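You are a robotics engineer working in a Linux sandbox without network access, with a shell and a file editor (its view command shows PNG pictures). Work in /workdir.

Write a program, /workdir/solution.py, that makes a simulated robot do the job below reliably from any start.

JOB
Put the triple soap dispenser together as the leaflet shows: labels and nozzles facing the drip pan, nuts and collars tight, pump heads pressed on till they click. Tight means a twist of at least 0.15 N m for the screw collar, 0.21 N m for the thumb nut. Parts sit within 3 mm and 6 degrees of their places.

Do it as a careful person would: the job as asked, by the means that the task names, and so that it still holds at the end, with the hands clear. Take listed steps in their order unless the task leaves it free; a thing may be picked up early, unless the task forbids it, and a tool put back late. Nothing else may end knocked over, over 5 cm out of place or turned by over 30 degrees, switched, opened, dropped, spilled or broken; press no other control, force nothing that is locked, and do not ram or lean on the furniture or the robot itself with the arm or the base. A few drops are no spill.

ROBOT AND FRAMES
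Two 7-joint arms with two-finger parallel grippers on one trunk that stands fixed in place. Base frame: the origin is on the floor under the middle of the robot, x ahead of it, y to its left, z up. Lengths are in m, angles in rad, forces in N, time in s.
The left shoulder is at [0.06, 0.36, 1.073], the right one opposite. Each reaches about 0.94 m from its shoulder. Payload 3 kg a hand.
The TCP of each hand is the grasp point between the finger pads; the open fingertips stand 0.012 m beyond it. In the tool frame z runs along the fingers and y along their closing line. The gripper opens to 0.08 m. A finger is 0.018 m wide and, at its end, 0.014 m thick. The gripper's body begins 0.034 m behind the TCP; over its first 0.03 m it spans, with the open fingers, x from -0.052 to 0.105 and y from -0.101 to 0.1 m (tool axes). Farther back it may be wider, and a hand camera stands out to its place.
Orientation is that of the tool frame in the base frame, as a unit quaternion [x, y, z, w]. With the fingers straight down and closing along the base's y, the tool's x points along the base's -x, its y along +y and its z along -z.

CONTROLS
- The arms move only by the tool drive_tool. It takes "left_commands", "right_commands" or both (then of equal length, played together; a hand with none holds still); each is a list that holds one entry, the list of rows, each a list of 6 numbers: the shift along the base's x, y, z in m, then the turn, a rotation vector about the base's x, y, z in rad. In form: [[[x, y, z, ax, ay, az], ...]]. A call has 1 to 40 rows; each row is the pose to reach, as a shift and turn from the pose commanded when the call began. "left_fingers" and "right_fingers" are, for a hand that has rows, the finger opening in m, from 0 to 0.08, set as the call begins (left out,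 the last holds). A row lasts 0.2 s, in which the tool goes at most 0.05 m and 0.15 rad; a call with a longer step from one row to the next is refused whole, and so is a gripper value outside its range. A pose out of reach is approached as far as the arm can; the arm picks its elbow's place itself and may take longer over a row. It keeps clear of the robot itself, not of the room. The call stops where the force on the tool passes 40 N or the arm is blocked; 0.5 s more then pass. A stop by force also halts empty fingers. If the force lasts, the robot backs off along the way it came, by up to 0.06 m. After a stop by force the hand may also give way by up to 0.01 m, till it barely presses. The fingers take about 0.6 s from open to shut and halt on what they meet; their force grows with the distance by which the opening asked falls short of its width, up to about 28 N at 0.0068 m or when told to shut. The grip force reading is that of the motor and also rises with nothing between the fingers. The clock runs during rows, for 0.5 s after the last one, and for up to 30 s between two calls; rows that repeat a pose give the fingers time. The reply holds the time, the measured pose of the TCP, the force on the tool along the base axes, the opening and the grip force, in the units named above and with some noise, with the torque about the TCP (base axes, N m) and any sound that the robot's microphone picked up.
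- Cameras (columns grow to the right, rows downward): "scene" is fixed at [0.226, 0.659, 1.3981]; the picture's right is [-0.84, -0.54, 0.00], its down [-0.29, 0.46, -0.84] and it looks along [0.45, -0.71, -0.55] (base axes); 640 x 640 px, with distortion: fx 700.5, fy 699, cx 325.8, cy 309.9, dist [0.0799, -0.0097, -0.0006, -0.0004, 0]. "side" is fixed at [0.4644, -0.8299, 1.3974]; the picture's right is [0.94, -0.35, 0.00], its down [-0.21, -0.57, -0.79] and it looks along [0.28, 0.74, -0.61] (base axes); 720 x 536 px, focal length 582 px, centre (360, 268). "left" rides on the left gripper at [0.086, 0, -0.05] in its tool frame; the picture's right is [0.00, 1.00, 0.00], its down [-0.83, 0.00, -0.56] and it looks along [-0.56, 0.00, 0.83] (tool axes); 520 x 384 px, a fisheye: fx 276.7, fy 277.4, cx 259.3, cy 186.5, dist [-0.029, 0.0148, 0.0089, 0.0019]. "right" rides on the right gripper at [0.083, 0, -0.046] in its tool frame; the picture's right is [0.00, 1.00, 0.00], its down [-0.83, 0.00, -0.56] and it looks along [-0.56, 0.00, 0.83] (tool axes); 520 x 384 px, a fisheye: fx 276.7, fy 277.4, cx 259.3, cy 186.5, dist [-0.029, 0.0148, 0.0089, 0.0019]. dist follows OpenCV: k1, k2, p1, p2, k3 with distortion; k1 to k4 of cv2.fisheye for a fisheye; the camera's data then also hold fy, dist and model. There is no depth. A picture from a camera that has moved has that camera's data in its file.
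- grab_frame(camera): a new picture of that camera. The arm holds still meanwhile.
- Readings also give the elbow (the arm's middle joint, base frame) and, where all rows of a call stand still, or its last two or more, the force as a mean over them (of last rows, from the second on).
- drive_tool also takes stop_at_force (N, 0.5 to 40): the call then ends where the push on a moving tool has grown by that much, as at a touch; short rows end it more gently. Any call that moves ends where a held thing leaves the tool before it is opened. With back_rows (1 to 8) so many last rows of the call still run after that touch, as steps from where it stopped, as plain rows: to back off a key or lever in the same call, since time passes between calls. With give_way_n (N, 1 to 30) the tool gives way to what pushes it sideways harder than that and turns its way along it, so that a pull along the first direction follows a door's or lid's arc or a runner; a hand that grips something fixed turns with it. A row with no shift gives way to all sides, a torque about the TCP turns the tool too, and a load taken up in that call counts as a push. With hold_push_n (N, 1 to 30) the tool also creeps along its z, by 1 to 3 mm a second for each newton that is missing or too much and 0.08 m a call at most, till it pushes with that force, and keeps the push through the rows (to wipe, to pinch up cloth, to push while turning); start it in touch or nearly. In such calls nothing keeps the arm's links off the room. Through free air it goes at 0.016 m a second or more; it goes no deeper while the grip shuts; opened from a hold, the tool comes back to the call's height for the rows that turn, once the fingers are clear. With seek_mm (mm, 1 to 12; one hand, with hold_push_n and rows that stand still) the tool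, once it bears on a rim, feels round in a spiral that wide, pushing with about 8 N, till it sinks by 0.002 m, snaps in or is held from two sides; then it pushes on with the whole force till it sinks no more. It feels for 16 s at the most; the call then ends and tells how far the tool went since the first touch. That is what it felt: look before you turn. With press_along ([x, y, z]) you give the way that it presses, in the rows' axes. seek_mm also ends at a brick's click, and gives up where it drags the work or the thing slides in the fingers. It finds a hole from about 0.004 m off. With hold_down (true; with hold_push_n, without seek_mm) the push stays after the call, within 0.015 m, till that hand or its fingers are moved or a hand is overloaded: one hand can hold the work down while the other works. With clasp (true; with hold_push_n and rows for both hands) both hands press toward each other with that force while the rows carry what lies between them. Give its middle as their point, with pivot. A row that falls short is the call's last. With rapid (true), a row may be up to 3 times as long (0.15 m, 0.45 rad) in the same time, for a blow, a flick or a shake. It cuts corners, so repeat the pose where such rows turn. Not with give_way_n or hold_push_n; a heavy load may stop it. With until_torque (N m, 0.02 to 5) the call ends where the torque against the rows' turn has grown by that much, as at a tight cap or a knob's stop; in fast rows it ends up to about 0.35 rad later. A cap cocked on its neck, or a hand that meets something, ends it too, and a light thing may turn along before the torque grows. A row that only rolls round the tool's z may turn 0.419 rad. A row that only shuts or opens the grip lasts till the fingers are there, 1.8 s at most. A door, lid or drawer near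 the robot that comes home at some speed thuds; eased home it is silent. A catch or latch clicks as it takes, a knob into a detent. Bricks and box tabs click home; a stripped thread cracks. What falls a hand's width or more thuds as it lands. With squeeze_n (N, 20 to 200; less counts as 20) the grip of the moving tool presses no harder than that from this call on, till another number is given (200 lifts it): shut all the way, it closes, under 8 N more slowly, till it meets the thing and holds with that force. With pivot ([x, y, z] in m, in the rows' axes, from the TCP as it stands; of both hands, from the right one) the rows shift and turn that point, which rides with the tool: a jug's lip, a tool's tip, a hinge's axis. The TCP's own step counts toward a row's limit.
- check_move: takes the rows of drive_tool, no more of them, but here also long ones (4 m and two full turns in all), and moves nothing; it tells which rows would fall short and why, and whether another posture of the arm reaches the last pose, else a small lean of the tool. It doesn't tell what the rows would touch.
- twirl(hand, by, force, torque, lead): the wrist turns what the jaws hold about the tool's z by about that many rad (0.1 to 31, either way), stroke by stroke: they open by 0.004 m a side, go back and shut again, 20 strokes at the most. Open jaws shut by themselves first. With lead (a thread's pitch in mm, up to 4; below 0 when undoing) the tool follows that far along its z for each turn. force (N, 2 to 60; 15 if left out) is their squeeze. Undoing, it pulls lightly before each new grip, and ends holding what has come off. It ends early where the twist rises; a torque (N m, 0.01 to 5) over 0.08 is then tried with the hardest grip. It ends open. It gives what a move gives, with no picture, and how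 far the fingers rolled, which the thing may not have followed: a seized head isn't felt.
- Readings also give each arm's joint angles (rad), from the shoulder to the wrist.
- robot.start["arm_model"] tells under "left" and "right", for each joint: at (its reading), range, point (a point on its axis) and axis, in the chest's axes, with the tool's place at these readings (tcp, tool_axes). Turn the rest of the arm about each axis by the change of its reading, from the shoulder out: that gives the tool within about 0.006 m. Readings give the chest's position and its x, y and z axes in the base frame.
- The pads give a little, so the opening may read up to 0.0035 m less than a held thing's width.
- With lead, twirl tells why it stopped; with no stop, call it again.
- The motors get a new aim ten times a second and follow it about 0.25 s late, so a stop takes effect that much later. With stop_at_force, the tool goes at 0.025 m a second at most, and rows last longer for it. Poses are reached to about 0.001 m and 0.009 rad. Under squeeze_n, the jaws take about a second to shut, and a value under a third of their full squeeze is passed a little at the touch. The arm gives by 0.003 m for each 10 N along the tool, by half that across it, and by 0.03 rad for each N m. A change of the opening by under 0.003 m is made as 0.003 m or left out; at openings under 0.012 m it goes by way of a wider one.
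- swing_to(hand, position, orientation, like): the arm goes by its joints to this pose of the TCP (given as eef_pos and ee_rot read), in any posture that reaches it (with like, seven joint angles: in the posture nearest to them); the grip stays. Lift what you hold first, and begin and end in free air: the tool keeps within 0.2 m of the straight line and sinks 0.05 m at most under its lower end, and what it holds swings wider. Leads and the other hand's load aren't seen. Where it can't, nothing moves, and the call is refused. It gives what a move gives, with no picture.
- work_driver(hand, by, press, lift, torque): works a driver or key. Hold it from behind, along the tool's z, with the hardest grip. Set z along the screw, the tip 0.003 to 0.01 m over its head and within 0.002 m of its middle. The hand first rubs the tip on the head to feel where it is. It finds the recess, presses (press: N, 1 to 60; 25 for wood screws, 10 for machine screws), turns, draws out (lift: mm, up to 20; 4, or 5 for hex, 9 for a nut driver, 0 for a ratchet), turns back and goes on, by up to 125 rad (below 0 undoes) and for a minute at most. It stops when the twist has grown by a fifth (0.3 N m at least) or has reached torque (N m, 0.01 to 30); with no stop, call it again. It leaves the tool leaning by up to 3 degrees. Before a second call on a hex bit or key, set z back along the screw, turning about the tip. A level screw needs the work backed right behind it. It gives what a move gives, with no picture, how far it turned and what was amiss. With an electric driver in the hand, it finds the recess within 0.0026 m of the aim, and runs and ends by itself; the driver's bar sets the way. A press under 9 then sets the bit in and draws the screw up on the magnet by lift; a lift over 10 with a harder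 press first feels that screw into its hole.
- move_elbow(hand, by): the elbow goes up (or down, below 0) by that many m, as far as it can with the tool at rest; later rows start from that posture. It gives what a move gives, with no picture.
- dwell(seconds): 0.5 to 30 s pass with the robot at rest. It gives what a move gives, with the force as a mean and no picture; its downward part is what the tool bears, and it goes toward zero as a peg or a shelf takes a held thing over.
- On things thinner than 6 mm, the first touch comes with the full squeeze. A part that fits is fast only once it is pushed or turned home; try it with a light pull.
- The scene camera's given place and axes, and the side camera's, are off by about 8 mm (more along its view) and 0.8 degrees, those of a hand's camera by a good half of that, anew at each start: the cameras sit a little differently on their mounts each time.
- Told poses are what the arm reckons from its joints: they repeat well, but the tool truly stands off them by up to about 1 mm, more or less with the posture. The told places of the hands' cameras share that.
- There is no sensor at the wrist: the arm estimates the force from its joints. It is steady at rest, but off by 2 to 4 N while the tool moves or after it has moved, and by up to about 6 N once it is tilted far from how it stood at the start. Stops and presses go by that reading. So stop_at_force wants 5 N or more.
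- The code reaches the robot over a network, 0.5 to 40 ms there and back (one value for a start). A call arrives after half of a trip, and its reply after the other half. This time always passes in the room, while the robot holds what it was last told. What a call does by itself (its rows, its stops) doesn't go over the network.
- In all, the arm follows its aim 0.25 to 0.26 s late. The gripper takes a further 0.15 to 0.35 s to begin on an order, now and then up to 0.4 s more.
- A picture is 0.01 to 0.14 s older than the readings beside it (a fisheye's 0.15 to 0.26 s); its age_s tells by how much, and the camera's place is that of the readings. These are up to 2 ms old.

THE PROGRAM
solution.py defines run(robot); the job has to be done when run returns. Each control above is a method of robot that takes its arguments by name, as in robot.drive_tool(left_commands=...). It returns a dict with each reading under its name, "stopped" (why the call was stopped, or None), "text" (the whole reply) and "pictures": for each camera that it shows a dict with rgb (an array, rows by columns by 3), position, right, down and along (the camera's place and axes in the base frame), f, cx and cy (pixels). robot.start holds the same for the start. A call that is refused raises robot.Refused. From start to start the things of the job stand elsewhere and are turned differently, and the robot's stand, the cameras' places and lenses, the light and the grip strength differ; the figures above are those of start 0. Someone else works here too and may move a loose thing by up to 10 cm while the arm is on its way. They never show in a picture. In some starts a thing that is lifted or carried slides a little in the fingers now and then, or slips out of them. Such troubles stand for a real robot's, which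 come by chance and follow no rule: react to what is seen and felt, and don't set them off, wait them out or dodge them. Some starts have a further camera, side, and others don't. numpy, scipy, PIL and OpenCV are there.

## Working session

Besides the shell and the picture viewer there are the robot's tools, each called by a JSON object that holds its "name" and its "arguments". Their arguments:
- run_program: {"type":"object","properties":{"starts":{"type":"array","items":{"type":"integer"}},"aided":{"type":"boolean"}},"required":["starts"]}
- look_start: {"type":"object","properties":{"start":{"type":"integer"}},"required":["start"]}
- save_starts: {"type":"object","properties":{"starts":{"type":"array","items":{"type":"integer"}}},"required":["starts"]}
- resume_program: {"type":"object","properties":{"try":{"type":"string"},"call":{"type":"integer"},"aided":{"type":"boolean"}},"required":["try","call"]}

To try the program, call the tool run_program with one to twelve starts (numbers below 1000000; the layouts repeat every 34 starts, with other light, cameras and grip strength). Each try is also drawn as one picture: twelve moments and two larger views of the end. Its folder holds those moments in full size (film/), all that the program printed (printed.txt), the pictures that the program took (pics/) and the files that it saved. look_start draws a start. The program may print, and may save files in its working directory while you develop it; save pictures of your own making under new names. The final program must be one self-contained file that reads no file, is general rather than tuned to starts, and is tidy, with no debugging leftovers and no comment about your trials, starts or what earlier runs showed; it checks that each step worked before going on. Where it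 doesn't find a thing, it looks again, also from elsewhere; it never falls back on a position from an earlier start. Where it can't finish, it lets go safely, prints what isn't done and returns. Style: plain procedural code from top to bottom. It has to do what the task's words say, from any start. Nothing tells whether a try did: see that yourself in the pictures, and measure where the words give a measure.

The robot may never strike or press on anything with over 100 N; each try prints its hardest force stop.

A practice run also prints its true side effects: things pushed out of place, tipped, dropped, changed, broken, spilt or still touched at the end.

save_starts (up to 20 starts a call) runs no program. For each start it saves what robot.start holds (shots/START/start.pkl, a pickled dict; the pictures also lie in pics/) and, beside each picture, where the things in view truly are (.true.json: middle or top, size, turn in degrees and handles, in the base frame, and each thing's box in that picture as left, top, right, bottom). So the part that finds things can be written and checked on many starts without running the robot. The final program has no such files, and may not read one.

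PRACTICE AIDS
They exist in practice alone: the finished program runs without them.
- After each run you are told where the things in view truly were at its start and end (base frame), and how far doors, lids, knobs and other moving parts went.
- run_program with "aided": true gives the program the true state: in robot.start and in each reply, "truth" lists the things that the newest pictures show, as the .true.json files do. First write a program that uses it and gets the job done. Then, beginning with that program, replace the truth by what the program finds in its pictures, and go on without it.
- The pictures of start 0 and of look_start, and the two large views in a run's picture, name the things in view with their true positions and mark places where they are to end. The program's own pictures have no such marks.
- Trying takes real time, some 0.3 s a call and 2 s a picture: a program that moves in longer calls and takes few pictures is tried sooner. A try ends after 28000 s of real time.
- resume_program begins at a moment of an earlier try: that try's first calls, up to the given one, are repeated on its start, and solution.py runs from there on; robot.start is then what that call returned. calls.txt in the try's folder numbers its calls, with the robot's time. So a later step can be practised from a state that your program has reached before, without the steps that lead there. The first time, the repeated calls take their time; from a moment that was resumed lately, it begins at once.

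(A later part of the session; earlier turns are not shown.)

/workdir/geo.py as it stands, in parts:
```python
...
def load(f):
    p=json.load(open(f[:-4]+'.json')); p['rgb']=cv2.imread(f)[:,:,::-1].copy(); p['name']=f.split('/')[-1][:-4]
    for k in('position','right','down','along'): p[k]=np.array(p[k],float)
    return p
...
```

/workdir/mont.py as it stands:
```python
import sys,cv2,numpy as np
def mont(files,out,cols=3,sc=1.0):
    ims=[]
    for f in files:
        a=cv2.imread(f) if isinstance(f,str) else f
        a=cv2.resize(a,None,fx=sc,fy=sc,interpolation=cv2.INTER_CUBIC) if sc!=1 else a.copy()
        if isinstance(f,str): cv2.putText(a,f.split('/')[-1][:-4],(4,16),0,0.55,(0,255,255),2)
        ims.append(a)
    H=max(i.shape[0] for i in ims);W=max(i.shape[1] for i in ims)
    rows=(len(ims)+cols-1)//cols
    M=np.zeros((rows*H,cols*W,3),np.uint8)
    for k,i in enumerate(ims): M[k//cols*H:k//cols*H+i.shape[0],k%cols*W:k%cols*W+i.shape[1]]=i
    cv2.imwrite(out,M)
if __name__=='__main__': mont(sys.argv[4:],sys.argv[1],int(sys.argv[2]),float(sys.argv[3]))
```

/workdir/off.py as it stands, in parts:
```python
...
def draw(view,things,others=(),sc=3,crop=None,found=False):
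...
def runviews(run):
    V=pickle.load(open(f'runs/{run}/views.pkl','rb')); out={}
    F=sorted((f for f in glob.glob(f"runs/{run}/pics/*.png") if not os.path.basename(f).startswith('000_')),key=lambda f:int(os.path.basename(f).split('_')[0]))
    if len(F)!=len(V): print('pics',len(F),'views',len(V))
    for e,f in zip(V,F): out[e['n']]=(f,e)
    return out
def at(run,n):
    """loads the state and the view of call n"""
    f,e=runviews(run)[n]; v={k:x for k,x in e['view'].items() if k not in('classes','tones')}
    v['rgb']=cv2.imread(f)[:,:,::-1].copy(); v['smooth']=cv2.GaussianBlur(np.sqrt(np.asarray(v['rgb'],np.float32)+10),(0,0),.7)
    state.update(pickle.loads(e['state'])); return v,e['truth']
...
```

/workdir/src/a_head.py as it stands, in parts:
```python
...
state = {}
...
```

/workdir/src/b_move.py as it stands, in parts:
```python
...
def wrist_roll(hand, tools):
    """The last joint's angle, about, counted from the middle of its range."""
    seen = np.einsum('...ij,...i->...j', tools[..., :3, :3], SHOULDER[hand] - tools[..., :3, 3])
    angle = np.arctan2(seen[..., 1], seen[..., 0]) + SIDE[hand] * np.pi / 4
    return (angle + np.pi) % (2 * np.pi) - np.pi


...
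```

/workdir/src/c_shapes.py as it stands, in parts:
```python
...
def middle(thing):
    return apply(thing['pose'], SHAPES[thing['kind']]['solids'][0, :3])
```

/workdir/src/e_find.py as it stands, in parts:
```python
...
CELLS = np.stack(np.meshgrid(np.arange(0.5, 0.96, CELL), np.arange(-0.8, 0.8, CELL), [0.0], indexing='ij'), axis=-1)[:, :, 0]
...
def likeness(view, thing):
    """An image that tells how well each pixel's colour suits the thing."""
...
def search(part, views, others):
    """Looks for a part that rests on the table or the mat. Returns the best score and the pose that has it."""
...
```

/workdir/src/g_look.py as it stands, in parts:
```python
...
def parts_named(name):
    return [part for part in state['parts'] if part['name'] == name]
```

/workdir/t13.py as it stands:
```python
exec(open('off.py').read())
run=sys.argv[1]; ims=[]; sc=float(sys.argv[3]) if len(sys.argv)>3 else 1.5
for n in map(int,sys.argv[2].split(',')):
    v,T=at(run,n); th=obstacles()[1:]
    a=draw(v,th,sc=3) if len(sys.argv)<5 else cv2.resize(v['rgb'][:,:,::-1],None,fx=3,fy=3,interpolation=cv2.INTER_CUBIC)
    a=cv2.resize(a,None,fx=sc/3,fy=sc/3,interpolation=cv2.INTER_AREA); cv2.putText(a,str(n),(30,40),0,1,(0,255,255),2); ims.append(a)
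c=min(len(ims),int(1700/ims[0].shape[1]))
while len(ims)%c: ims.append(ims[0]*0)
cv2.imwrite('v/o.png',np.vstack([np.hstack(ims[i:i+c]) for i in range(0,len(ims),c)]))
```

{"name": "run_program", "arguments": {"starts": [22,5,9], "aided": true}}

```text
start 22: the program ran to its end; ended at 1748 s after 905 calls; force stops 0; side effects: none; picture: runs/021_start22/film.png
truly, at the start (base frame, m): shampoo flask middle [0.857, 0.271, 0.807], turned 130.0 degrees; dip tube pump middle [0.654, -0.223, 0.818], turned -90.0 degrees; conditioner flask middle [0.635, 0.225, 0.807], turned -96.0 degrees; dip tube pump middle [0.72, -0.223, 0.818], turned -90.0 degrees; body wash flask middle [0.728, 0.225, 0.807], turned -87.0 degrees; dip tube pump middle [0.786, -0.223, 0.818], turned -90.0 degrees; lock bar middle [0.848, 0.0, 0.764], turned -90.0 degrees; drip pan middle [0.605, 0.1, 0.758], turned -90.0 degrees; drip grate middle [0.605, -0.114, 0.773], turned -90.0 degrees; screw collar middle [0.747, 0.369, 0.757], turned 13.0 degrees; pump head middle [0.63, -0.29, 0.759], turned -90.0 degrees; screw collar middle [0.675, 0.319, 0.757], turned -169.0 degrees; pump head middle [0.72, -0.29, 0.759], turned -90.0 degrees; screw collar middle [0.815, 0.363, 0.757], turned -73.0 degrees; pump head middle [0.81, -0.29, 0.759], turned -90.0 degrees; thumb nut middle [0.692, -0.34, 0.757], turned 149.0 degrees
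truly, at the end (base frame, m): shampoo flask middle [0.764, 0.069, 0.819], turned -90.0 degrees; dip tube pump middle [0.764, 0.069, 0.842], turned 124.0 degrees; conditioner flask middle [0.764, 0.0, 0.819], turned -90.0 degrees; dip tube pump middle [0.764, 0.0, 0.842], turned -177.0 degrees; body wash flask middle [0.763, -0.071, 0.819], turned -90.0 degrees; dip tube pump middle [0.763, -0.071, 0.842], turned -163.0 degrees; lock bar middle [0.764, -0.001, 0.856], turned -90.0 degrees; drip pan middle [0.702, 0.0, 0.77], turned -90.0 degrees; drip grate middle [0.701, -0.002, 0.779], turned -91.0 degrees; screw collar middle [0.764, 0.069, 0.873], turned -76.0 degrees; pump head middle [0.743, -0.07, 0.905], turned -91.0 degrees; screw collar middle [0.764, 0.0, 0.873], turned 89.0 degrees; pump head middle [0.744, 0.069, 0.905], turned -90.0 degrees; screw collar middle [0.763, -0.071, 0.873], turned -29.0 degrees; pump head middle [0.744, 0.0, 0.905], turned -90.0 degrees; thumb nut middle [0.762, -0.131, 0.868], turned 79.0 degrees
129 t196 MISHAP the bar is not where it was
275 t434 MISHAP the bar did not go into its seat
548 t1087 MISHAP the collar is not where it was
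575 t1126 MISHAP the collar is not where it was
602 t1163 MISHAP the collar is not where it was
629 t1199 MISHAP the collar is not where it was
656 t1236 MISHAP the collar is not where it was
seated 17 calls 905 real 2676

start 5: the program ran to its end; ended at 1510 s after 815 calls; force stops 0; side effects: none; picture: runs/021_start5/film.png
truly, at the start (base frame, m): shampoo flask middle [0.826, 0.198, 0.807], turned -112.0 degrees; dip tube pump middle [0.654, -0.223, 0.818], turned -90.0 degrees; conditioner flask middle [0.635, 0.225, 0.807], turned -96.0 degrees; dip tube pump middle [0.72, -0.223, 0.818], turned -90.0 degrees; body wash flask middle [0.728, 0.225, 0.807], turned -87.0 degrees; dip tube pump middle [0.786, -0.223, 0.818], turned -90.0 degrees; lock bar middle [0.848, 0.0, 0.764], turned -90.0 degrees; drip pan middle [0.605, 0.1, 0.758], turned -90.0 degrees; drip grate middle [0.605, -0.114, 0.773], turned -90.0 degrees; screw collar middle [0.692, 0.347, 0.757], turned 172.0 degrees; pump head middle [0.63, -0.29, 0.759], turned -90.0 degrees; screw collar middle [0.75, 0.293, 0.757], turned -157.0 degrees; pump head middle [0.72, -0.29, 0.759], turned -90.0 degrees; screw collar middle [0.817, 0.366, 0.757], turned -100.0 degrees; pump head middle [0.66, -0.353, 0.759], turned 169.0 degrees; thumb nut middle [0.81, -0.289, 0.757], turned -141.0 degrees
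truly, at the end (base frame, m): shampoo flask middle [0.765, 0.07, 0.819], turned -90.0 degrees; dip tube pump middle [0.766, 0.07, 0.842], turned 150.0 degrees; conditioner flask middle [0.765, -0.001, 0.819], turned -90.0 degrees; dip tube pump middle [0.765, 0.0, 0.842], turned -150.0 degrees; body wash flask middle [0.763, -0.071, 0.819], turned -90.0 degrees; dip tube pump middle [0.765, -0.07, 0.842], turned 48.0 degrees; lock bar middle [0.765, -0.001, 0.856], turned 90.0 degrees; drip pan middle [0.702, -0.001, 0.77], turned -90.0 degrees; drip grate middle [0.702, -0.002, 0.779], turned -90.0 degrees; screw collar middle [0.692, 0.347, 0.757], turned 172.0 degrees; pump head middle [0.63, -0.29, 0.759], turned -90.0 degrees; screw collar middle [0.75, 0.293, 0.757], turned -157.0 degrees; pump head middle [0.72, -0.29, 0.759], turned -90.0 degrees; screw collar middle [0.817, 0.366, 0.757], turned -100.0 degrees; pump head middle [0.66, -0.353, 0.759], turned 169.0 degrees; thumb nut middle [0.764, 0.13, 0.868], turned 178.0 degrees
135 t217 MISHAP the bar is not where it was
517 t1046 MISHAP the collar is not where it was
544 t1086 MISHAP the collar is not where it was
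571 t1129 MISHAP the collar is not where it was
598 t1172 MISHAP the collar is not where it was
625 t1214 MISHAP the collar is not where it was
651 t1255 MISHAP the collar is not where it was
678 t1296 MISHAP the collar is not where it was
705 t1339 MISHAP the collar is not where it was
732 t1382 MISHAP the collar is not where it was
758 t1423 MISHAP the collar is not where it was
785 t1464 MISHAP the collar is not where it was
811 t1505 MISHAP the collar is not where it was
Not done: the collar is not where it was
seated 11 calls 815 real 1829

start 9: the program ran to its end; ended at 382 s after 255 calls; force stops 6, the hardest at 40 N; side effects: none; picture: runs/021_start9/film.png
truly, at the start (base frame, m): shampoo flask middle [0.816, 0.455, 0.798], turned 39.0 degrees; dip tube pump middle [0.654, -0.223, 0.818], turned -90.0 degrees; conditioner flask middle [0.764, 0.21, 0.807], turned -165.0 degrees; dip tube pump middle [0.72, -0.223, 0.818], turned -90.0 degrees; body wash flask middle [0.667, 0.412, 0.798], turned -3.0 degrees; dip tube pump middle [0.786, -0.223, 0.818], turned -90.0 degrees; lock bar middle [0.848, 0.0, 0.764], turned -90.0 degrees; drip pan middle [0.605, 0.1, 0.758], turned -90.0 degrees; drip grate middle [0.605, -0.114, 0.773], turned -90.0 degrees; screw collar middle [0.66, 0.315, 0.757], turned -90.0 degrees; pump head middle [0.63, -0.29, 0.759], turned -90.0 degrees; screw collar middle [0.711, 0.318, 0.757], turned -7.0 degrees; pump head middle [0.72, -0.29, 0.759], turned -90.0 degrees; screw collar middle [0.787, 0.299, 0.757], turned -2.0 degrees; pump head middle [0.81, -0.29, 0.759], turned -90.0 degrees; thumb nut middle [0.67, -0.352, 0.757], turned -9.0 degrees
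truly, at the end (base frame, m): shampoo flask middle [0.817, 0.456, 0.798], turned 40.0 degrees; dip tube pump middle [0.654, -0.223, 0.818], turned -90.0 degrees; conditioner flask middle [0.765, 0.0, 0.819], turned -91.0 degrees; dip tube pump middle [0.72, -0.223, 0.818], turned -90.0 degrees; body wash flask middle [0.765, -0.07, 0.819], turned -88.0 degrees; dip tube pump middle [0.786, -0.223, 0.818], turned -90.0 degrees; lock bar middle [0.616, -0.113, 0.763], turned -105.0 degrees; drip pan middle [0.702, 0.0, 0.77], turned -90.0 degrees; drip grate middle [0.702, -0.001, 0.779], turned -90.0 degrees; screw collar middle [0.66, 0.315, 0.757], turned -90.0 degrees; pump head middle [0.63, -0.29, 0.759], turned -90.0 degrees; screw collar middle [0.711, 0.318, 0.757], turned -7.0 degrees; pump head middle [0.72, -0.29, 0.759], turned -90.0 degrees; screw collar middle [0.787, 0.299, 0.757], turned -2.0 degrees; pump head middle [0.81, -0.29, 0.759], turned -90.0 degrees; thumb nut middle [0.67, -0.352, 0.757], turned -9.0 degrees
130 t203 MISHAP the bar is not where it was
207 t312 MISHAP stopped in row 3 (left hand): the force on the tool passed its limit at 40 N (the readings are
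211 t317 MISHAP the arm fell short
215 t323 MISHAP stopped in row 3 (left hand): the force on the tool passed its limit at 40 N (the readings are
219 t329 MISHAP the arm fell short
223 t334 MISHAP the arm fell short
227 t340 MISHAP stopped in row 3 (left hand): the force on the tool passed its limit at 40 N (the readings are
231 t346 MISHAP the arm fell short
235 t352 MISHAP stopped in row 3 (left hand): the force on the tool passed its limit at 40 N (the readings are
239 t358 MISHAP the arm fell short
243 t364 MISHAP stopped in row 3 (left hand): the force on the tool passed its limit at 40 N (the readings are
247 t369 MISHAP the arm fell short
251 t376 MISHAP stopped in row 3 (left hand): the force on the tool passed its limit at 40 N (the readings are
Not done: stopped in row 3 (left hand): the force on the tool passed its limit at 40 N (the readings are from after the stop); the commanded pose is now the measured one
seated 4 calls 255 real 452
```

```bash
cd /workdir; cp solution.py v/sol021.py; grep -v -E 'first|calibrated|touch|STOP|gripped' runs/021_start22/log.txt | sed 's/TRUTH//; s/-0\.000/0/g; s/0\.000/0/g; s/it sank and bears again, or is held from/sank/; s/\] \[[-0-9. ]*\]$/]/' | cut -c1-135 | awk '$1>=120 && $1<440' | grep -v 'confirm.* 0\.[5-9][0-9] [01]\.[0-9][0-9] '
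```

```text
123 t189 held bar 0.43 [0.589 -0.376 -0.282] [-0.218 0.179 -0.433] (err [0.8 0.2 2.1] tilt 0/0 dyaw 0) 0.0405
125 t192 lowered bar 90.09 True [00 00]
129 t196 confirm bar 0.10 0.59 [0.854 -0.234 0.005] (err [-9.9 11.6 0.6] tilt 0/0 dyaw 12)
129 t196 MISHAP the bar is not where it was
147 t220 search bar 0.79 (err [0.856 -0.020 1.013] tilt 0/0 dyaw 0)
147 t220 PLAN body wash left 0.55 seat [0.185 -0.094 -0.978 0.728 0.225 0.858] [0.180 -0.104 -0.978 0.766 -0.070 0.870] 0.0255
163 t242 held body wash 0.58 [-0.530 0.737 0.044] [-0.208 0.387 0.162] (err [1.6 0.5 0.8] tilt 0/0 dyaw -2) 0.0252
165 t246 lowered body wash -0.24 True [00 00]
169 t250 PLAN conditioner left 0.19 seat [0 0 -1.000 0.636 0.225 0.858] [0 0 -1.000 0.766 0 0.870] 0.0255
185 t270 held conditioner 0.60 [-0.662 -0.206 -0.074] [-0.001 0.115 -0.012] (err [-0.437 -0.342 0.758] tilt 0/0 dyaw 0) 0.025
187 t274 lowered conditioner 0.05807 True [00 00]
197 t288 PLAN shampoo left 0.68 seat [0.084 -0.190 -0.978 0.858 0.271 0.858] [0.053 0.201 -0.978 0.766 0.070 0.870] 0.0255
213 t313 held shampoo 0.65 [0.636 -0.124 -0.607] [-0.146 -0.138 -0.216] (err [0.0 0.8 1.1] tilt 0/0 dyaw -1) 0.0254
215 t317 lowered shampoo 0.11 True [00 00]
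219 t322 PLAN bar left 0.73 seat [0.002 -0.002 -1.000 0.616 -0.111 0.766] [0 0 -1.000 0.766 0 0.860] 0.0438
229 t336 confirm bar 0.42 0.88 [0.538 0.113 0.461] (err [1.4 0.6 1.6] tilt 0/0 dyaw 1)
237 t345 held bar 0.62 [-0.018 0.349 -0.338] [-0.3 1.4 0.8] (err [0.2 1.5 1.9] tilt 1/0 dyaw -1) 0.0437
239 t348 lowered bar 17.92 True [00 00]
240 t354 sought bar [-1.6 0.8 7.0] : sank
241 t361 sought bar [-1.6 1.4 6.9] : sank
245 t364 held bar 0.68 [-0.030 0.214 -0.517] [-0.199 -0.472 -0.115] (err [0.2 0.7 1.9] tilt 1/2 dyaw -1) 0.0437
247 t366 lowered bar 20.94 True [-2.8 1.3]
248 t369 sought bar [-1.5 0.8 13.4] : sank
249 t372 sought bar [-0.6 0.5 7.1] : sank
250 t379 sought bar [-0.9 1.4 7.4] : sank
254 t382 held bar 0.65 [0.070 -0.009 0.308] [0.1 4.2 -1.0] (err [1.0 1.4 1.9] tilt 4/3 dyaw -0) 0.0437
256 t384 lowered bar 7.53 True [-2.0 0.0]
257 t390 sought bar [-1.9 0.3 7.6] : sank
261 t392 held bar 0.64 [-0.043 0.262 0.131] [0.131 0.118 0.070] (err [0.9 0.9 1.6] tilt 0/1 dyaw 0) 0.0437
263 t394 lowered bar 25.20 True [0.0 2.5]
264 t403 sought bar [-3.0 0.7 17.8] : sank
265 t413 sought bar [-0.8 0.2 7.4] : sank
266 t421 sought bar [0.2 1.1 6.8] : sank
270 t424 held bar 0.68 [0.166 0.381 0.118] [0.385 -0.663 0.122] (err [0.6 1.3 2.1] tilt 1/2 dyaw 0) 0.0437
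272 t427 lowered bar 7.07 True [0.158 -0.064]
273 t432 sought bar [-1.2 0.5 7.3] : sank
275 t434 MISHAP the bar did not go into its seat
281 t440 held bar 0.47 [-0.218 0.003 0.131] [0.224 -0.590 0.101] (err [1.4 1.0 2.3] tilt 1/1 dyaw -0) 0.0437
284 t448 lowered bar 0.37 True [00 00]
304 t470 station 0.73 [-0.784 -0.165 -0.001]
304 t470 PLAN bar right 0.68 seat [0.001 -0.004 -1.000 0.607 -0.144 0.766] [0 0 -1.000 0.765 -0.035 0.860] 0.0438
316 t487 confirm bar 0.46 0.85 [-0.051 -0.502 0.254] (err [-0.8 -1.4 1.7] tilt 0/0 dyaw -1)
324 t497 held bar 0.58 [1.3 0.1 -0.8] [-0.177 0.793 0.439] (err [0.3 -2.9 2.3] tilt 1/1 dyaw -0) 0.0437
326 t500 lowered bar 25.56 True [00 00]
327 t513 sought bar [3.0 -5.1 18.6] ): it sank and bears again, or is held fro
328 t520 sought bar [0.8 -6.6 5.6] ): it sank and bears again, or is held fro
332 t524 PLAN nut right 0.14 seat [0 0 -1.000 0.690 -0.340 0.767] [0 0 -1.000 0.764 -0.131 0.885] 0.0273
348 t543 held nut 0.72 [-0.376 0.200 -0.330] [0.1 1.6 -0.0] (err [-0.0 -0.5 1.1] tilt 2/0) 0.0265
350 t546 lowered nut 1.04 True [00 00]
363 t558 confirm nut 0.49 1.00 [0.149 0.396 0.306] (err [0.451 -0.357 0.896] tilt 0/0)
365 t624 twirl nut None 18.33 3.00 9, 1.2261] chest position: [01, 03, 1.0731] chest axes: [[1.0, 0.0, 0.0], [0.0, 1.0, 0.0], [0.0, 0.0
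378 t703 twirl nut None 18.33 3.00 9, 1.2237] chest position: [01, 03, 1.0731] chest axes: [[1.0, 0.0, 0.0], [0.0, 1.0, 0.0], [0.0, 0.0
391 t732 twirl nut the twist at the wrist rose to the torque asked for 1.48 0.20 xes: [[1.0, 0.0, 0.0], [0.0, 1.0, 0.0], [0.0, 0.0, 1.0
394 t735 PLAN nut right 1.32 seat [0.396 0.094 -0.914 0.831 -0.350 0.767] [0.352 0.203 -0.914 0.763 0.129 0.885] 0.0273
410 t754 held nut 0.72 [0.030 -0.131 -0.345] [0.044 0.229 -0.100] (err [2.4 260.0 44.0] tilt 0/0) 0.0268
412 t757 lowered nut 6.24 True [00 00]
413 t762 sought nut [0.728 -0.386 0.645] ): it sank and bears again, or is held fro
429 t782 confirm nut 0.48 0.97 [0.158 -0.140 0.374] (err [3.9 259.8 8.2] tilt 0/0)
431 t848 twirl nut None 18.68 3.00 1, 1.3931] chest position: [01, 03, 1.0731] chest axes: [[1.0, 0.0, 0.0], [0.0, 1.0, 0.0], [0.0, 0.0
```

View /workdir/runs/021_start22/film.png

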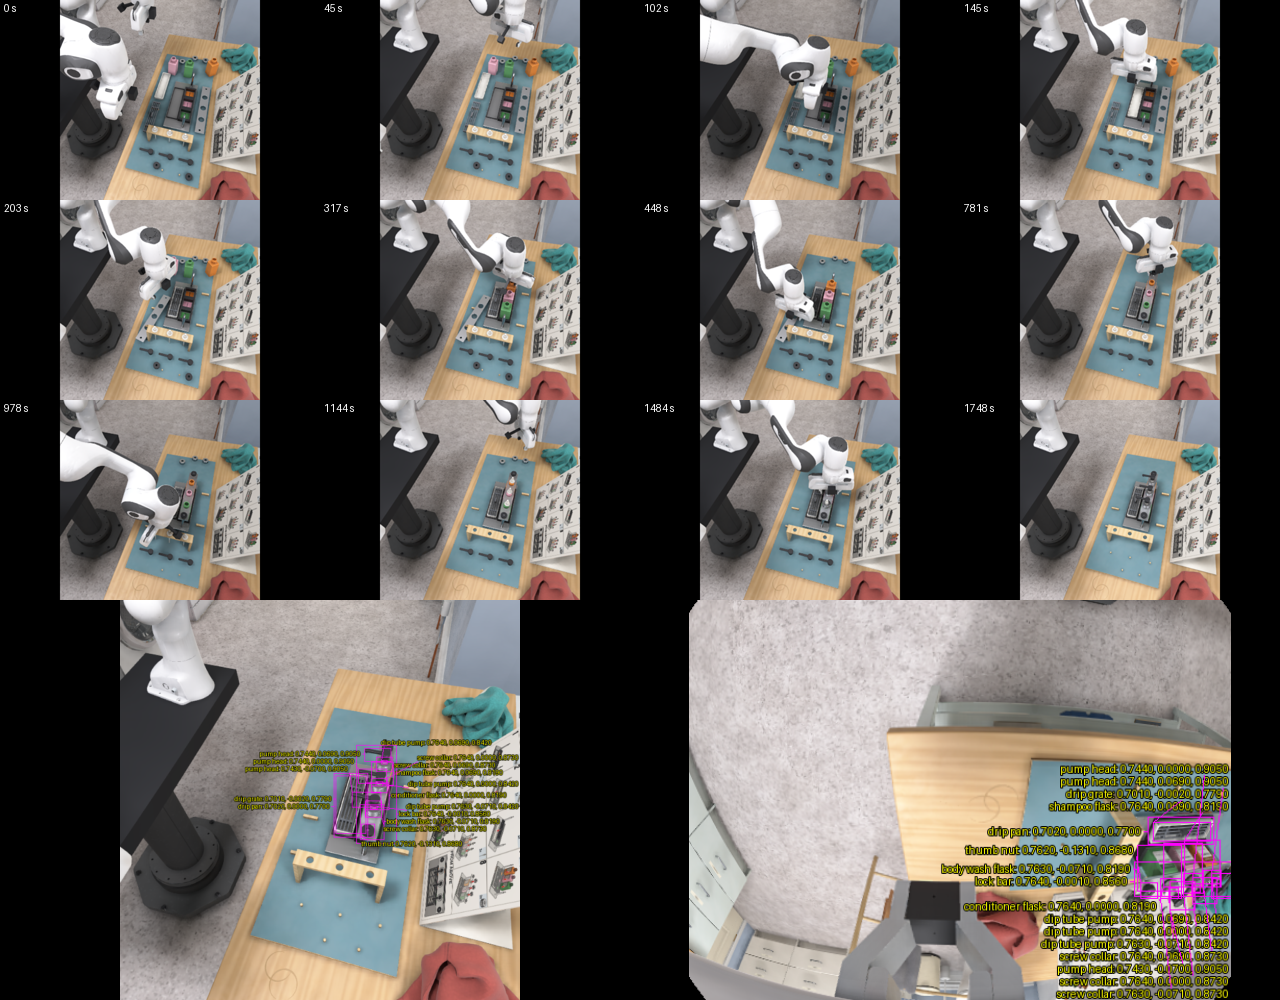

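```bash
cd /workdir; cat > lg.sh <<'EOF'
#!/bin/bash
# lg.sh RUN from to [extra grep -v pattern]: compact log
grep -v -E 'first|calibrated|touch|STOP|gripped' runs/$1/log.txt | sed -E 's/TRUTH//; s/-?0\.000/0/g; s/(\): )?it sank and bears.*/sank/; s/\] \[[-0-9. ]*\]$/]/; s/(-?[0-9]\.[0-9])[0-9]{2}\b/\1/g; s/ [-0-9., ]*\]* *(chest|xes).*//; s/the twist at the wrist rose to the//' | awk -v a=$2 -v b=$3 '$1>=a && $1<=b' | grep -v -E "confirm.* 0\.[5-9][0-9] [01]\.[0-9][0-9] ${4:+|$4}" | cut -c1-125
EOF
chmod +x lg.sh; ./lg.sh 021_start22 440 999 'search|held'
```

```text
445 t928 twirl nut None
459 t957 twirl nut  torque asked for
462 t959 PLAN pump right 0.69 seat [-0.2 0.0 -0.9 0.6 -0.2 0.8] [0.1 0.1 -0.9 0.7 0.0 0.8] 0.0135
485 t996 lowered pump -0.58 True [00 00]
489 t1000 PLAN pump right 0.58 seat [-0.2 0.0 -0.9 0.7 -0.2 0.8] [0 0.2 -0.9 0.7 -0.0 0.8] 0.0135
508 t1031 lowered pump 0.16 True [00 00]
512 t1035 PLAN pump right 0.16 seat [0 0 -1.0 0.7 -0.2 0.8] [0 0 -1.0 0.7 -0.0 0.8] 0.0135
532 t1063 lowered pump 0.77 True [00 00]
536 t1067 PLAN collar left 0.88 seat [0.1 0.1 -0.9 0.8 0.3 0.7] [0.1 -0.1 -0.9 0.7 -0.0 0.8] 0.0353
548 t1087 MISHAP the collar is not where it was
566 t1111 PLAN collar left 0.85 seat [0.1 0.0 -0.9 0.8 0.3 0.7] [0.1 -0.1 -0.9 0.7 -0.0 0.8] 0.0353
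575 t1126 MISHAP the collar is not where it was
593 t1149 PLAN collar left 0.83 seat [0.2 0.0 -0.9 0.8 0.3 0.7] [0.1 -0.1 -0.9 0.7 -0.0 0.8] 0.0353
602 t1163 MISHAP the collar is not where it was
620 t1186 PLAN collar left 0.76 seat [0.1 0.0 -0.9 0.8 0.3 0.7] [0.1 -0.1 -0.9 0.7 -0.0 0.8] 0.0353
629 t1199 MISHAP the collar is not where it was
647 t1223 PLAN collar left 0.82 seat [0.2 0.0 -0.9 0.8 0.3 0.7] [0.1 -0.1 -0.9 0.7 -0.0 0.8] 0.0353
656 t1236 MISHAP the collar is not where it was
674 t1260 PLAN collar left 0.83 seat [-0.0 -0.2 -0.9 0.8 0.3 0.7] [0.1 -0.1 -0.9 0.7 -0.0 0.8] 0.0353
693 t1288 lowered collar 1.40 True [00 00]
711 t1371 twirl collar  torque asked for 12.57 6.50 es: [[1.0, 0.0, 0.0], [0.0, 1.0, 0.0], [0.0, 0.0, 1.0]] fingers rolled: 1
714 t1373 PLAN collar left 0.36 seat [0 0 -1.0 0.6 0.3 0.7] [0 0 -1.0 0.7 0 0.8] 0.0353
735 t1404 lowered collar 9.08 True [00 00]
736 t1407 sought collar [0.1 -0.0 0.7] : sank
751 t1484 twirl collar  torque asked for 12.48 6.10 es: [[1.0, 0.0, 0.0], [0.0, 1.0, 0.0], [0.0, 0.0, 1.0]] fingers rolled: 1
754 t1486 PLAN collar left 0.19 seat [0 0 -1.0 0.7 0.3 0.7] [0 0 -1.0 0.7 0.0 0.8] 0.0353
773 t1510 lowered collar 5.41 True [00 00]
774 t1517 sought collar [-3.2 -0.5 0.7] : sank
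788 t1592 twirl collar  torque asked for 12.48 5.80 es: [[1.0, 0.0, 0.0], [0.0, 1.0, 0.0], [0.0, 0.0, 1.0]] fingers rolled: 1
791 t1595 PLAN head right 0.92 seat [-0.0 0.2 -0.9 0.7 -0.2 0.7] [0 0.2 -0.9 0.7 0.0 0.9] 0.0628
812 t1624 lowered head 0.86 True [00 00]
824 t1644 HEARD drive_tool heard: snap
827 t1648 press -0.39 -6.19 l's z of: [3.3,
830 t1651 PLAN head right 0.94 seat [-0.0 0.2 -0.9 0.8 -0.2 0.7] [0 0.2 -0.9 0.7 0 0.9] 0.0628
852 t1679 lowered head 3.46 True [00 00]
861 t1690 HEARD drive_tool heard: snap
864 t1695 press 1.18 -6.92 : [2.7,
867 t1697 PLAN head right 0.97 seat [-0.0 0.2 -0.9 0.6 -0.2 0.7] [0 0.2 -0.9 0.7 -0.0 0.9] 0.0628
886 t1720 lowered head 6.66 True [00 00]
887 t1724 sought head [-1.3 0.4 0.2] sank
896 t1734 HEARD drive_tool heard: snap
899 t1739 press -0.87 -5.77 tool's z of: [2.9,
```

```bash
cd /workdir; sed -i 's/s\/(-?\[0-9\]\\.\[0-9\])\[0-9\]{2}\\b\/\\1\/g; /\/PLAN\/! s\/(-?[0-9]\\.[0-9])[0-9]{2}\\b\/\\1\/g; /' lg.sh; grep -E "^(544|548|566|571|575|679|683|689|697|702|706|714|719|723) " runs/021_start22/log.txt | cut -c1-140; python t13.py 021_start22 544,548,683,689,714,790 1.05; grep -E 'collar' runs/021_start5/log.txt | sed -n 4,9p | cut -c1-140;  ./lg.sh 021_start9 130 215 'search|held'
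```

```text
544 t1083 confirm collar 0.75 0.59 [0.398 0.081 -0.001] TRUTH(err [1.098 0.279 0.953] tilt 0/0)
548 t1087 confirm collar 0.57 0.45 [0.344 0.020 0.425] TRUTH(err [1.4 0.3 1.4] tilt 0/0)
548 t1087 MISHAP the collar is not where it was
566 t1111 search collar 0.64 TRUTH(err [0.6 0.4 1.3] tilt 0/0)
566 t1111 PLAN collar left 0.85 seat [0.183 0.099 -0.978 0.815 0.363 0.768] [0.147 -0.147 -0.978 0.766 -0.071 0.889] 0.0353
571 t1121 confirm collar 0.76 0.58 [0.469 -0.397 -0.060] TRUTH(err [1.0 0.0 1.3] tilt 0/0)
575 t1126 confirm collar 0.61 0.42 [0.317 0.121 0.315] TRUTH(err [1.3 0.2 1.6] tilt 0/0)
575 t1126 MISHAP the collar is not where it was
679 t1268 confirm collar 0.72 0.68 [0.078 -0.784 -0.387] TRUTH(err [0.7 -0.2 1.2] tilt 0/0)
683 t1272 confirm collar 0.64 0.57 [-0.111 -0.351 0.597] TRUTH(err [0.6 -0.6 1.8] tilt 0/0)
697 t1292 confirm collar 0.60 0.94 [-1.7 -0.4 0.2] TRUTH(err [1.9 -0.4 0.5] tilt 0/0)
714 t1373 confirm collar 0.50 1.00 [-0.791 0.164 -0.100] TRUTH(err [1.032 -0.305 0.839] tilt 0/0)
714 t1373 PLAN collar left 0.36 seat [-0.000 0.000 -1.000 0.674 0.319 0.767] [0.000 0.000 -1.000 0.765 -0.000 0.889] 0.0353
505 t1029 PLAN collar left 0.93 seat [0.064 -0.198 -0.978 0.749 0.294 0.767] [0.147 -0.147 -0.978 0.765 -0.070 0.888] 0.0353
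513 t1041 confirm collar 0.72 0.60 [1.2 0.0 0.3] TRUTH(err [1.4 -1.7 0.3] tilt 0/0)
517 t1046 confirm collar 0.51 0.44 [-0.6 1.5 1.3] TRUTH(err [0.8 -0.2 1.5] tilt 0/0)
517 t1046 MISHAP the collar is not where it was
534 t1070 search collar 0.60 TRUTH(err [0.928 -0.899 0.649] tilt 0/0)
534 t1070 PLAN collar left 0.87 seat [-0.011 -0.208 -0.978 0.751 0.293 0.767] [0.147 -0.147 -0.978 0.765 -0.071 0.888] 0.0353
130 t203 confirm bar 0.12 0.53 [-0.3 -1.3 0.1] (err [-12.8 12.4 -0.1] tilt 0/1 dyaw 15)
130 t203 MISHAP the bar is not where it was
148 t227 PLAN body wash left 0.54 seat [0.115 0.173 -0.978 0.667 0.412 0.849] [0.180 -0.104 -0.978 0.765 -0.070 0.870] 0.0255
166 t255 lowered body wash 0.13 True [00 00]
170 t259 PLAN conditioner left 0.19 seat [0 0 -1.000 0.764 0.210 0.858] [0 0 -1.000 0.765 0 0.870] 0.0255
189 t285 lowered conditioner 0.10 True [00 00]
204 t305 PLAN shampoo left 4.20 spare [0 0 -1.000 0.828 0.475 0.776] [0 0 -1.000 0.695 0.220 0.781] 0.048
207 t312 MISHAP stopped in row 3 (left hand): the force on the tool passed its limit at 40 N (the readings are from after the
208 t313 PLAN shampoo left 4.20 spare [0 0 -1.000 0.828 0.475 0.776] [0 0 -1.000 0.695 0.220 0.781] 0.048
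211 t317 MISHAP the arm fell short
212 t318 PLAN shampoo left 4.20 spare [0 0 -1.000 0.828 0.475 0.776] [0 0 -1.000 0.695 0.220 0.781] 0.048
215 t323 MISHAP stopped in row 3 (left hand): the force on the tool passed its limit at 40 N (the readings are from after theTraceback (most recent call last):
  File "/workdir/t13.py", line 4, in <module>
    v,T=at(run,n); th=obstacles()[1:]
        ~~^^^^^^^
  File "<string>", line 49, in at
KeyError: 689
```

View /workdir/v/o.png

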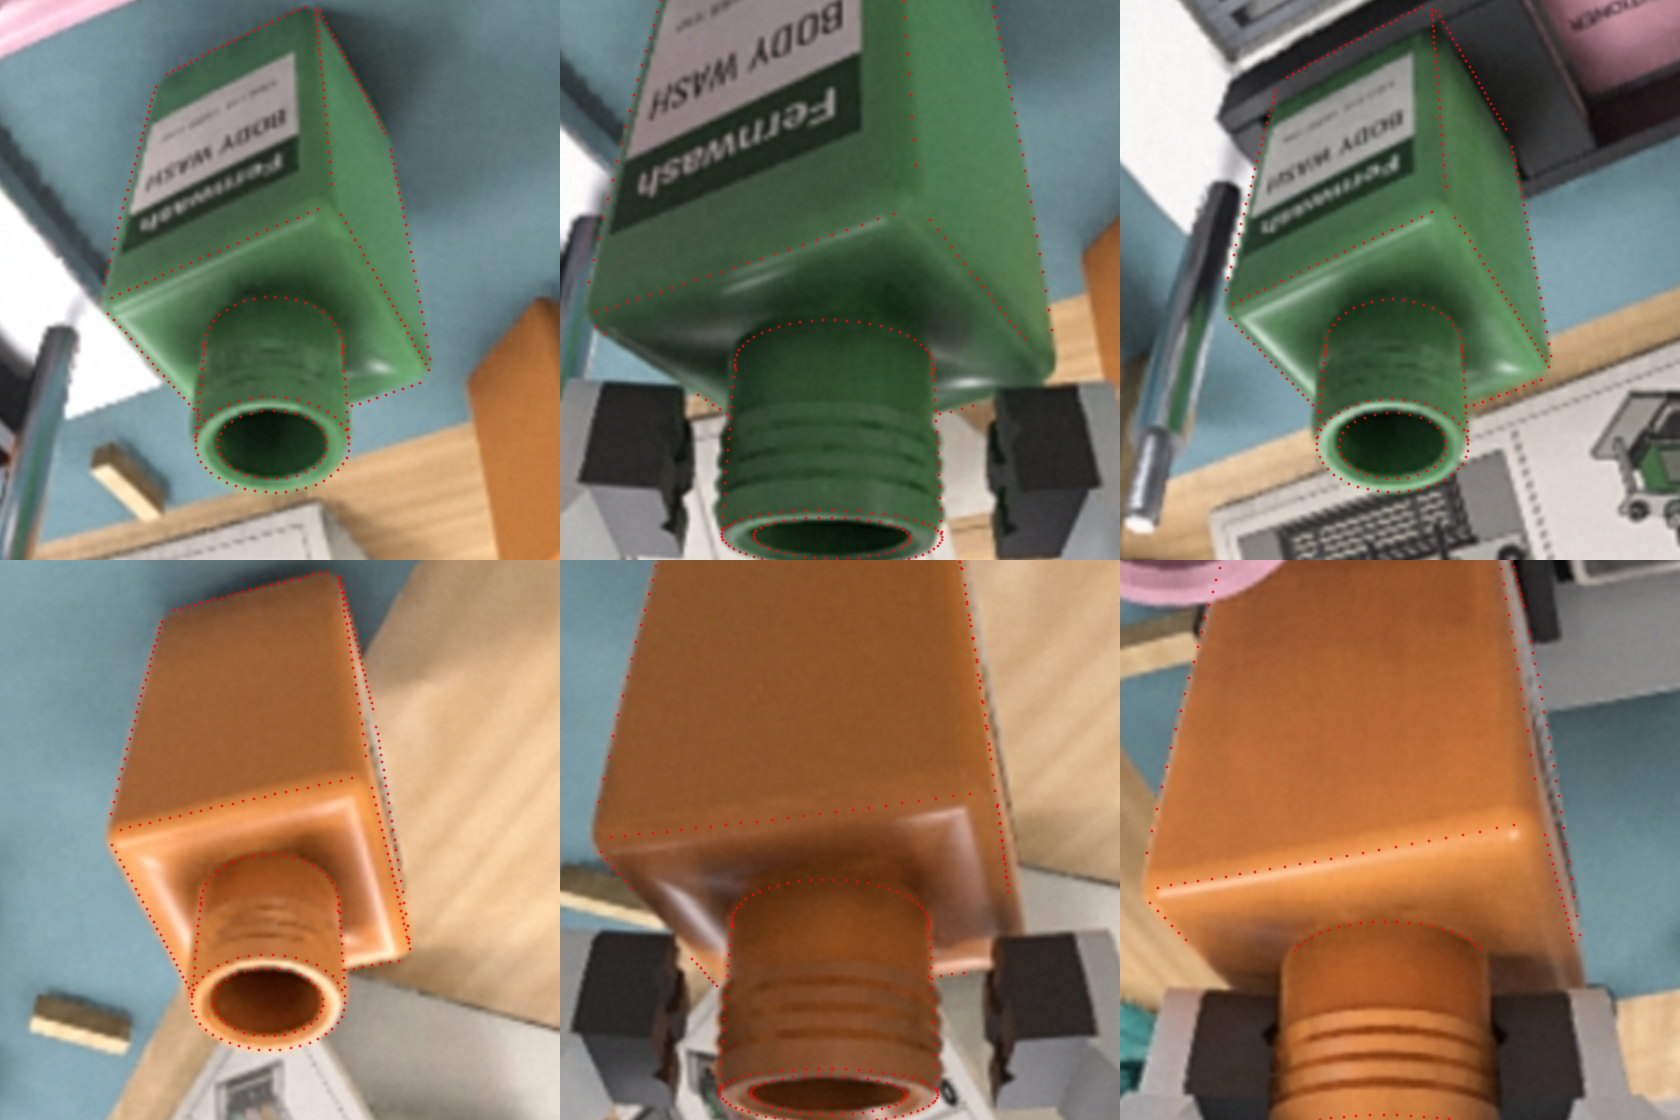

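```bash
cd /workdir; sed -i "1i import os; os.path.exists('/workdir/v/o.png') and os.remove('/workdir/v/o.png')" off.py; sed -n 195,212p runs/021_start9/calls.txt | tr '\n' ';'; ls runs/021_start9/film; python - <<'EOF'
exec(open('/workdir/off.py').read())
for n in (196,200,204):
  R=runviews('021_start9')
  for k in R:
    if abs(k-n)<2: print(k,R[k][1]['view']['tool'][:3].round(3).tolist(), wrist_roll('left',R[k][1]['view']['tool']))
F=sorted(glob.glob('runs/021_start9/film/*'))
ims=[cv2.imread(f) for f in F[-4:-1]]; print(F[-4:-1],[i.shape for i in ims])
cv2.imwrite('v/o.png',np.hstack([cv2.resize(i,(520,520)) for i in ims]))
EOF
```

```text
195 295.6 s drive_tool;196 296.4 s drive_tool;197 297.1 s drive_tool;198 298.2 s dwell;199 298.2 s grab_frame;200 299.1 s drive_tool;201 303.4 s drive_tool;202 304.1 s drive_tool;203 305.2 s dwell;204 305.2 s grab_frame;205 308.0 s drive_tool;206 310.3 s drive_tool;207 311.7 s drive_tool;208 312.9 s drive_tool;209 315.4 s drive_tool;210 316.1 s drive_tool;211 317.2 s drive_tool;212 318.4 s drive_tool;00_0s.png
01_18s.png
02_54s.png
03_74s.png
04_97s.png
05_124s.png
06_148s.png
07_187s.png
08_222s.png
09_264s.png
10_329s.png
11_382s.png
199 [[0.003, -1.0, 0.0, 0.846], [-1.0, -0.003, -0.003, 0.41], [0.003, 0.0, -1.0, 0.928]] 2.2956408148280634
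204 [[-0.5, 0.866, -0.004, 0.811], [0.866, 0.5, 0.0, 0.492], [0.002, -0.004, -1.0, 0.928]] -0.4353602428379597
['runs/021_start9/film/08_222s.png', 'runs/021_start9/film/09_264s.png', 'runs/021_start9/film/10_329s.png'] [(400, 640, 3), (400, 640, 3), (400, 640, 3)]
```

View /workdir/v/o.png

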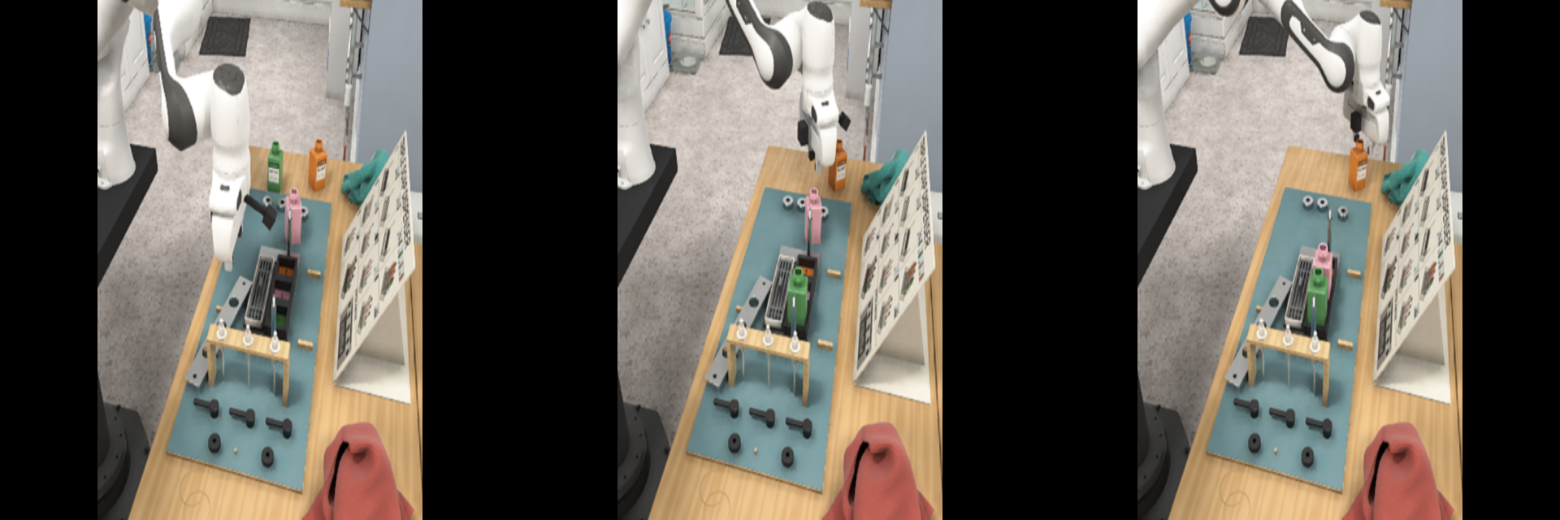

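```bash
cd /workdir; grep -E 'search' runs/021_start9/log.txt | cut -c1-120 | head -8; cat > t16.py <<'EOF'
exec(open('off.py').read())
run=sys.argv[1]; name=sys.argv[3].replace('_',' '); ns=list(map(int,sys.argv[2].split(',')))
views=[at(run,n)[0] for n in ns[:-1]]; v,T=at(run,ns[-1]); p=parts_named(name)[0]
cv2.imwrite('v/o.png',np.vstack([np.hstack([draw(v,[p],sc=2,crop=400) for v in views]),np.hstack([cv2.resize(v['rgb'][:,:,::-1],(400,295)) for v in views])]))
EOF
python - <<'EOF'
import pickle
print([e['n'] for e in pickle.load(open('/workdir/runs/021_start9/views.pkl','rb'))][:12])
EOF
python t16.py 021_start9 13,16,20,23,204 shampoo
```

```text
23 t30 search shampoo 0.30 TRUTH(err [21.9 29.9 -30.7] tilt 90/0 dyaw -16)
23 t30 search conditioner 0.70 TRUTH(err [0.057 0.091 0.376] tilt 0/0 dyaw 91)
23 t30 search body wash 0.49 TRUTH(err [0.411 0.119 -0.114] tilt 0/0 dyaw -1)
23 t30 search bar 0.85 TRUTH(err [-0.004 -0.093 0.549] tilt 0/0 dyaw 0)
23 t30 search pan 0.58 TRUTH(err [-0.276 -0.040 0.583] tilt 0/0 dyaw 0)
23 t30 search collar 0.67 TRUTH(err [-0.021 0.466 0.415] tilt 0/0)
23 t30 search collar 0.66 TRUTH(err [0.019 0.467 0.666] tilt 0/0)
23 t30 search collar 0.63 TRUTH(err [0.164 0.355 0.714] tilt 0/0)
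[4, 7, 10, 13, 16, 20, 23, 29, 32, 35, 38, 41]
```

View /workdir/v/o.png

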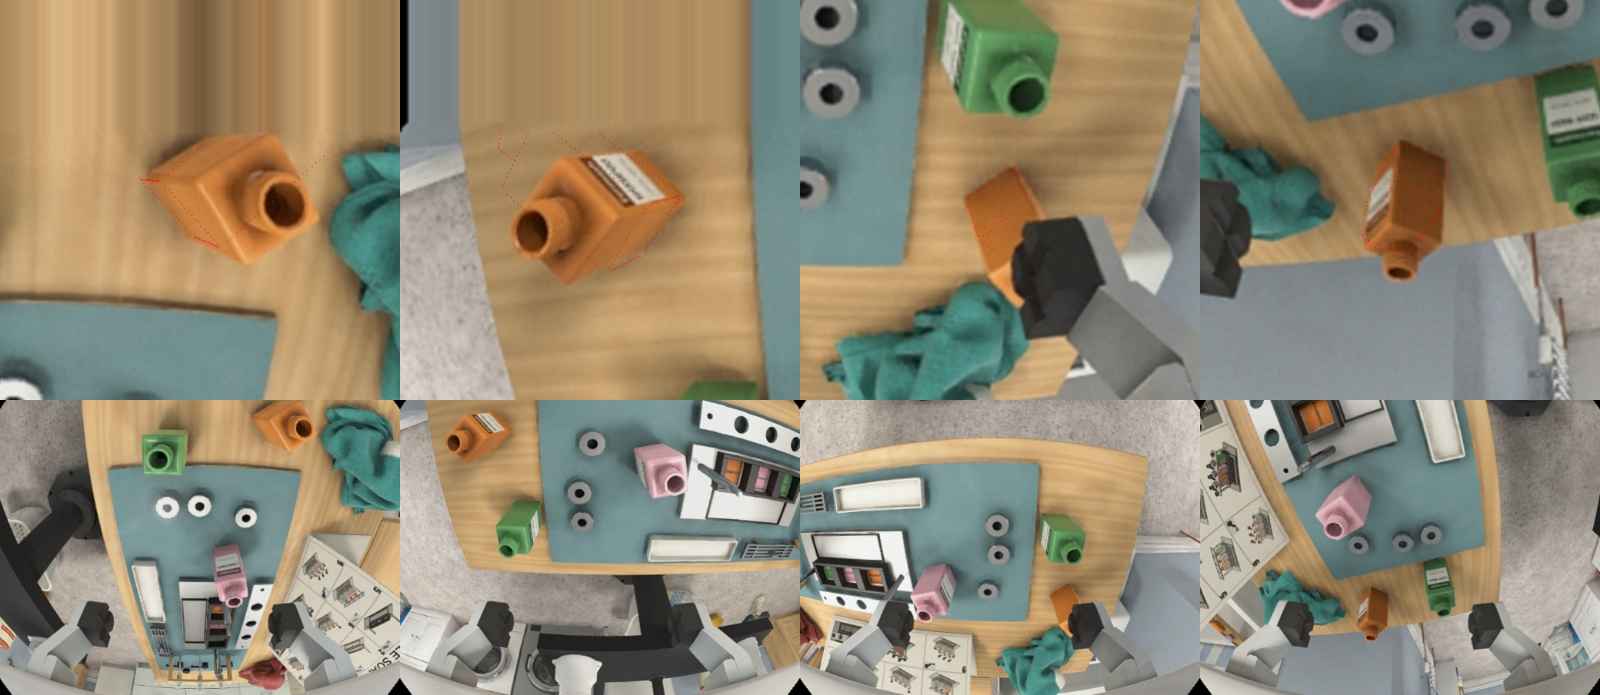

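```bash
cd /workdir
cat > t17.py <<'EOF'
exec(open('off.py').read())
run='021_start9'; views=[at(run,n)[0] for n in (4,7,10,13,16,20,23)]; at(run,29); p=parts_named('shampoo')[0]
_bm=best_matches
def best_matches(*a):
    r=_bm(*a); print([(round(float(s),2),CELLS[c][:2].round(3).tolist(),round(np.degrees(np.arctan2(R[1,1],R[0,1]))%360)) for s,c,R in r]); return r
_s=settle
def settle(part,*a):
    _s(part,*a); print('  ',middle(part).round(3),round(part['pose'][2,2],2),round(np.degrees(np.arctan2(part['pose'][1,1],part['pose'][0,1]))%360),round(part['score'],2))
polish=lambda p,*a:p
search(p,views,[state['station']])
cv2.imwrite('v/o.png',np.hstack([np.uint8(255*np.clip(likeness(v,p),0,1)) for v in views[3:6]]))
EOF
python t17.py
```

```text
[(0.4, [0.826, 0.49], 130), (0.36, [0.81, 0.456], 130), (0.36, [0.814, 0.506], 130), (0.27, [0.84, 0.124], 90)]
[(0.45, [0.804, 0.426], 170), (0.45, [0.834, 0.53], 340), (0.44, [0.822, 0.534], 350), (0.42, [0.838, 0.514], 330)]
   [0.817 0.467 0.766] -0.0 145 0.21
   [0.825 0.49  0.764] 0.0 337 0.18
   [0.824 0.488 0.765] -0.0 338 0.18
   [0.824 0.487 0.765] -0.0 337 0.19
   [0.818 0.468 0.783] 1.0 59 0.29
```

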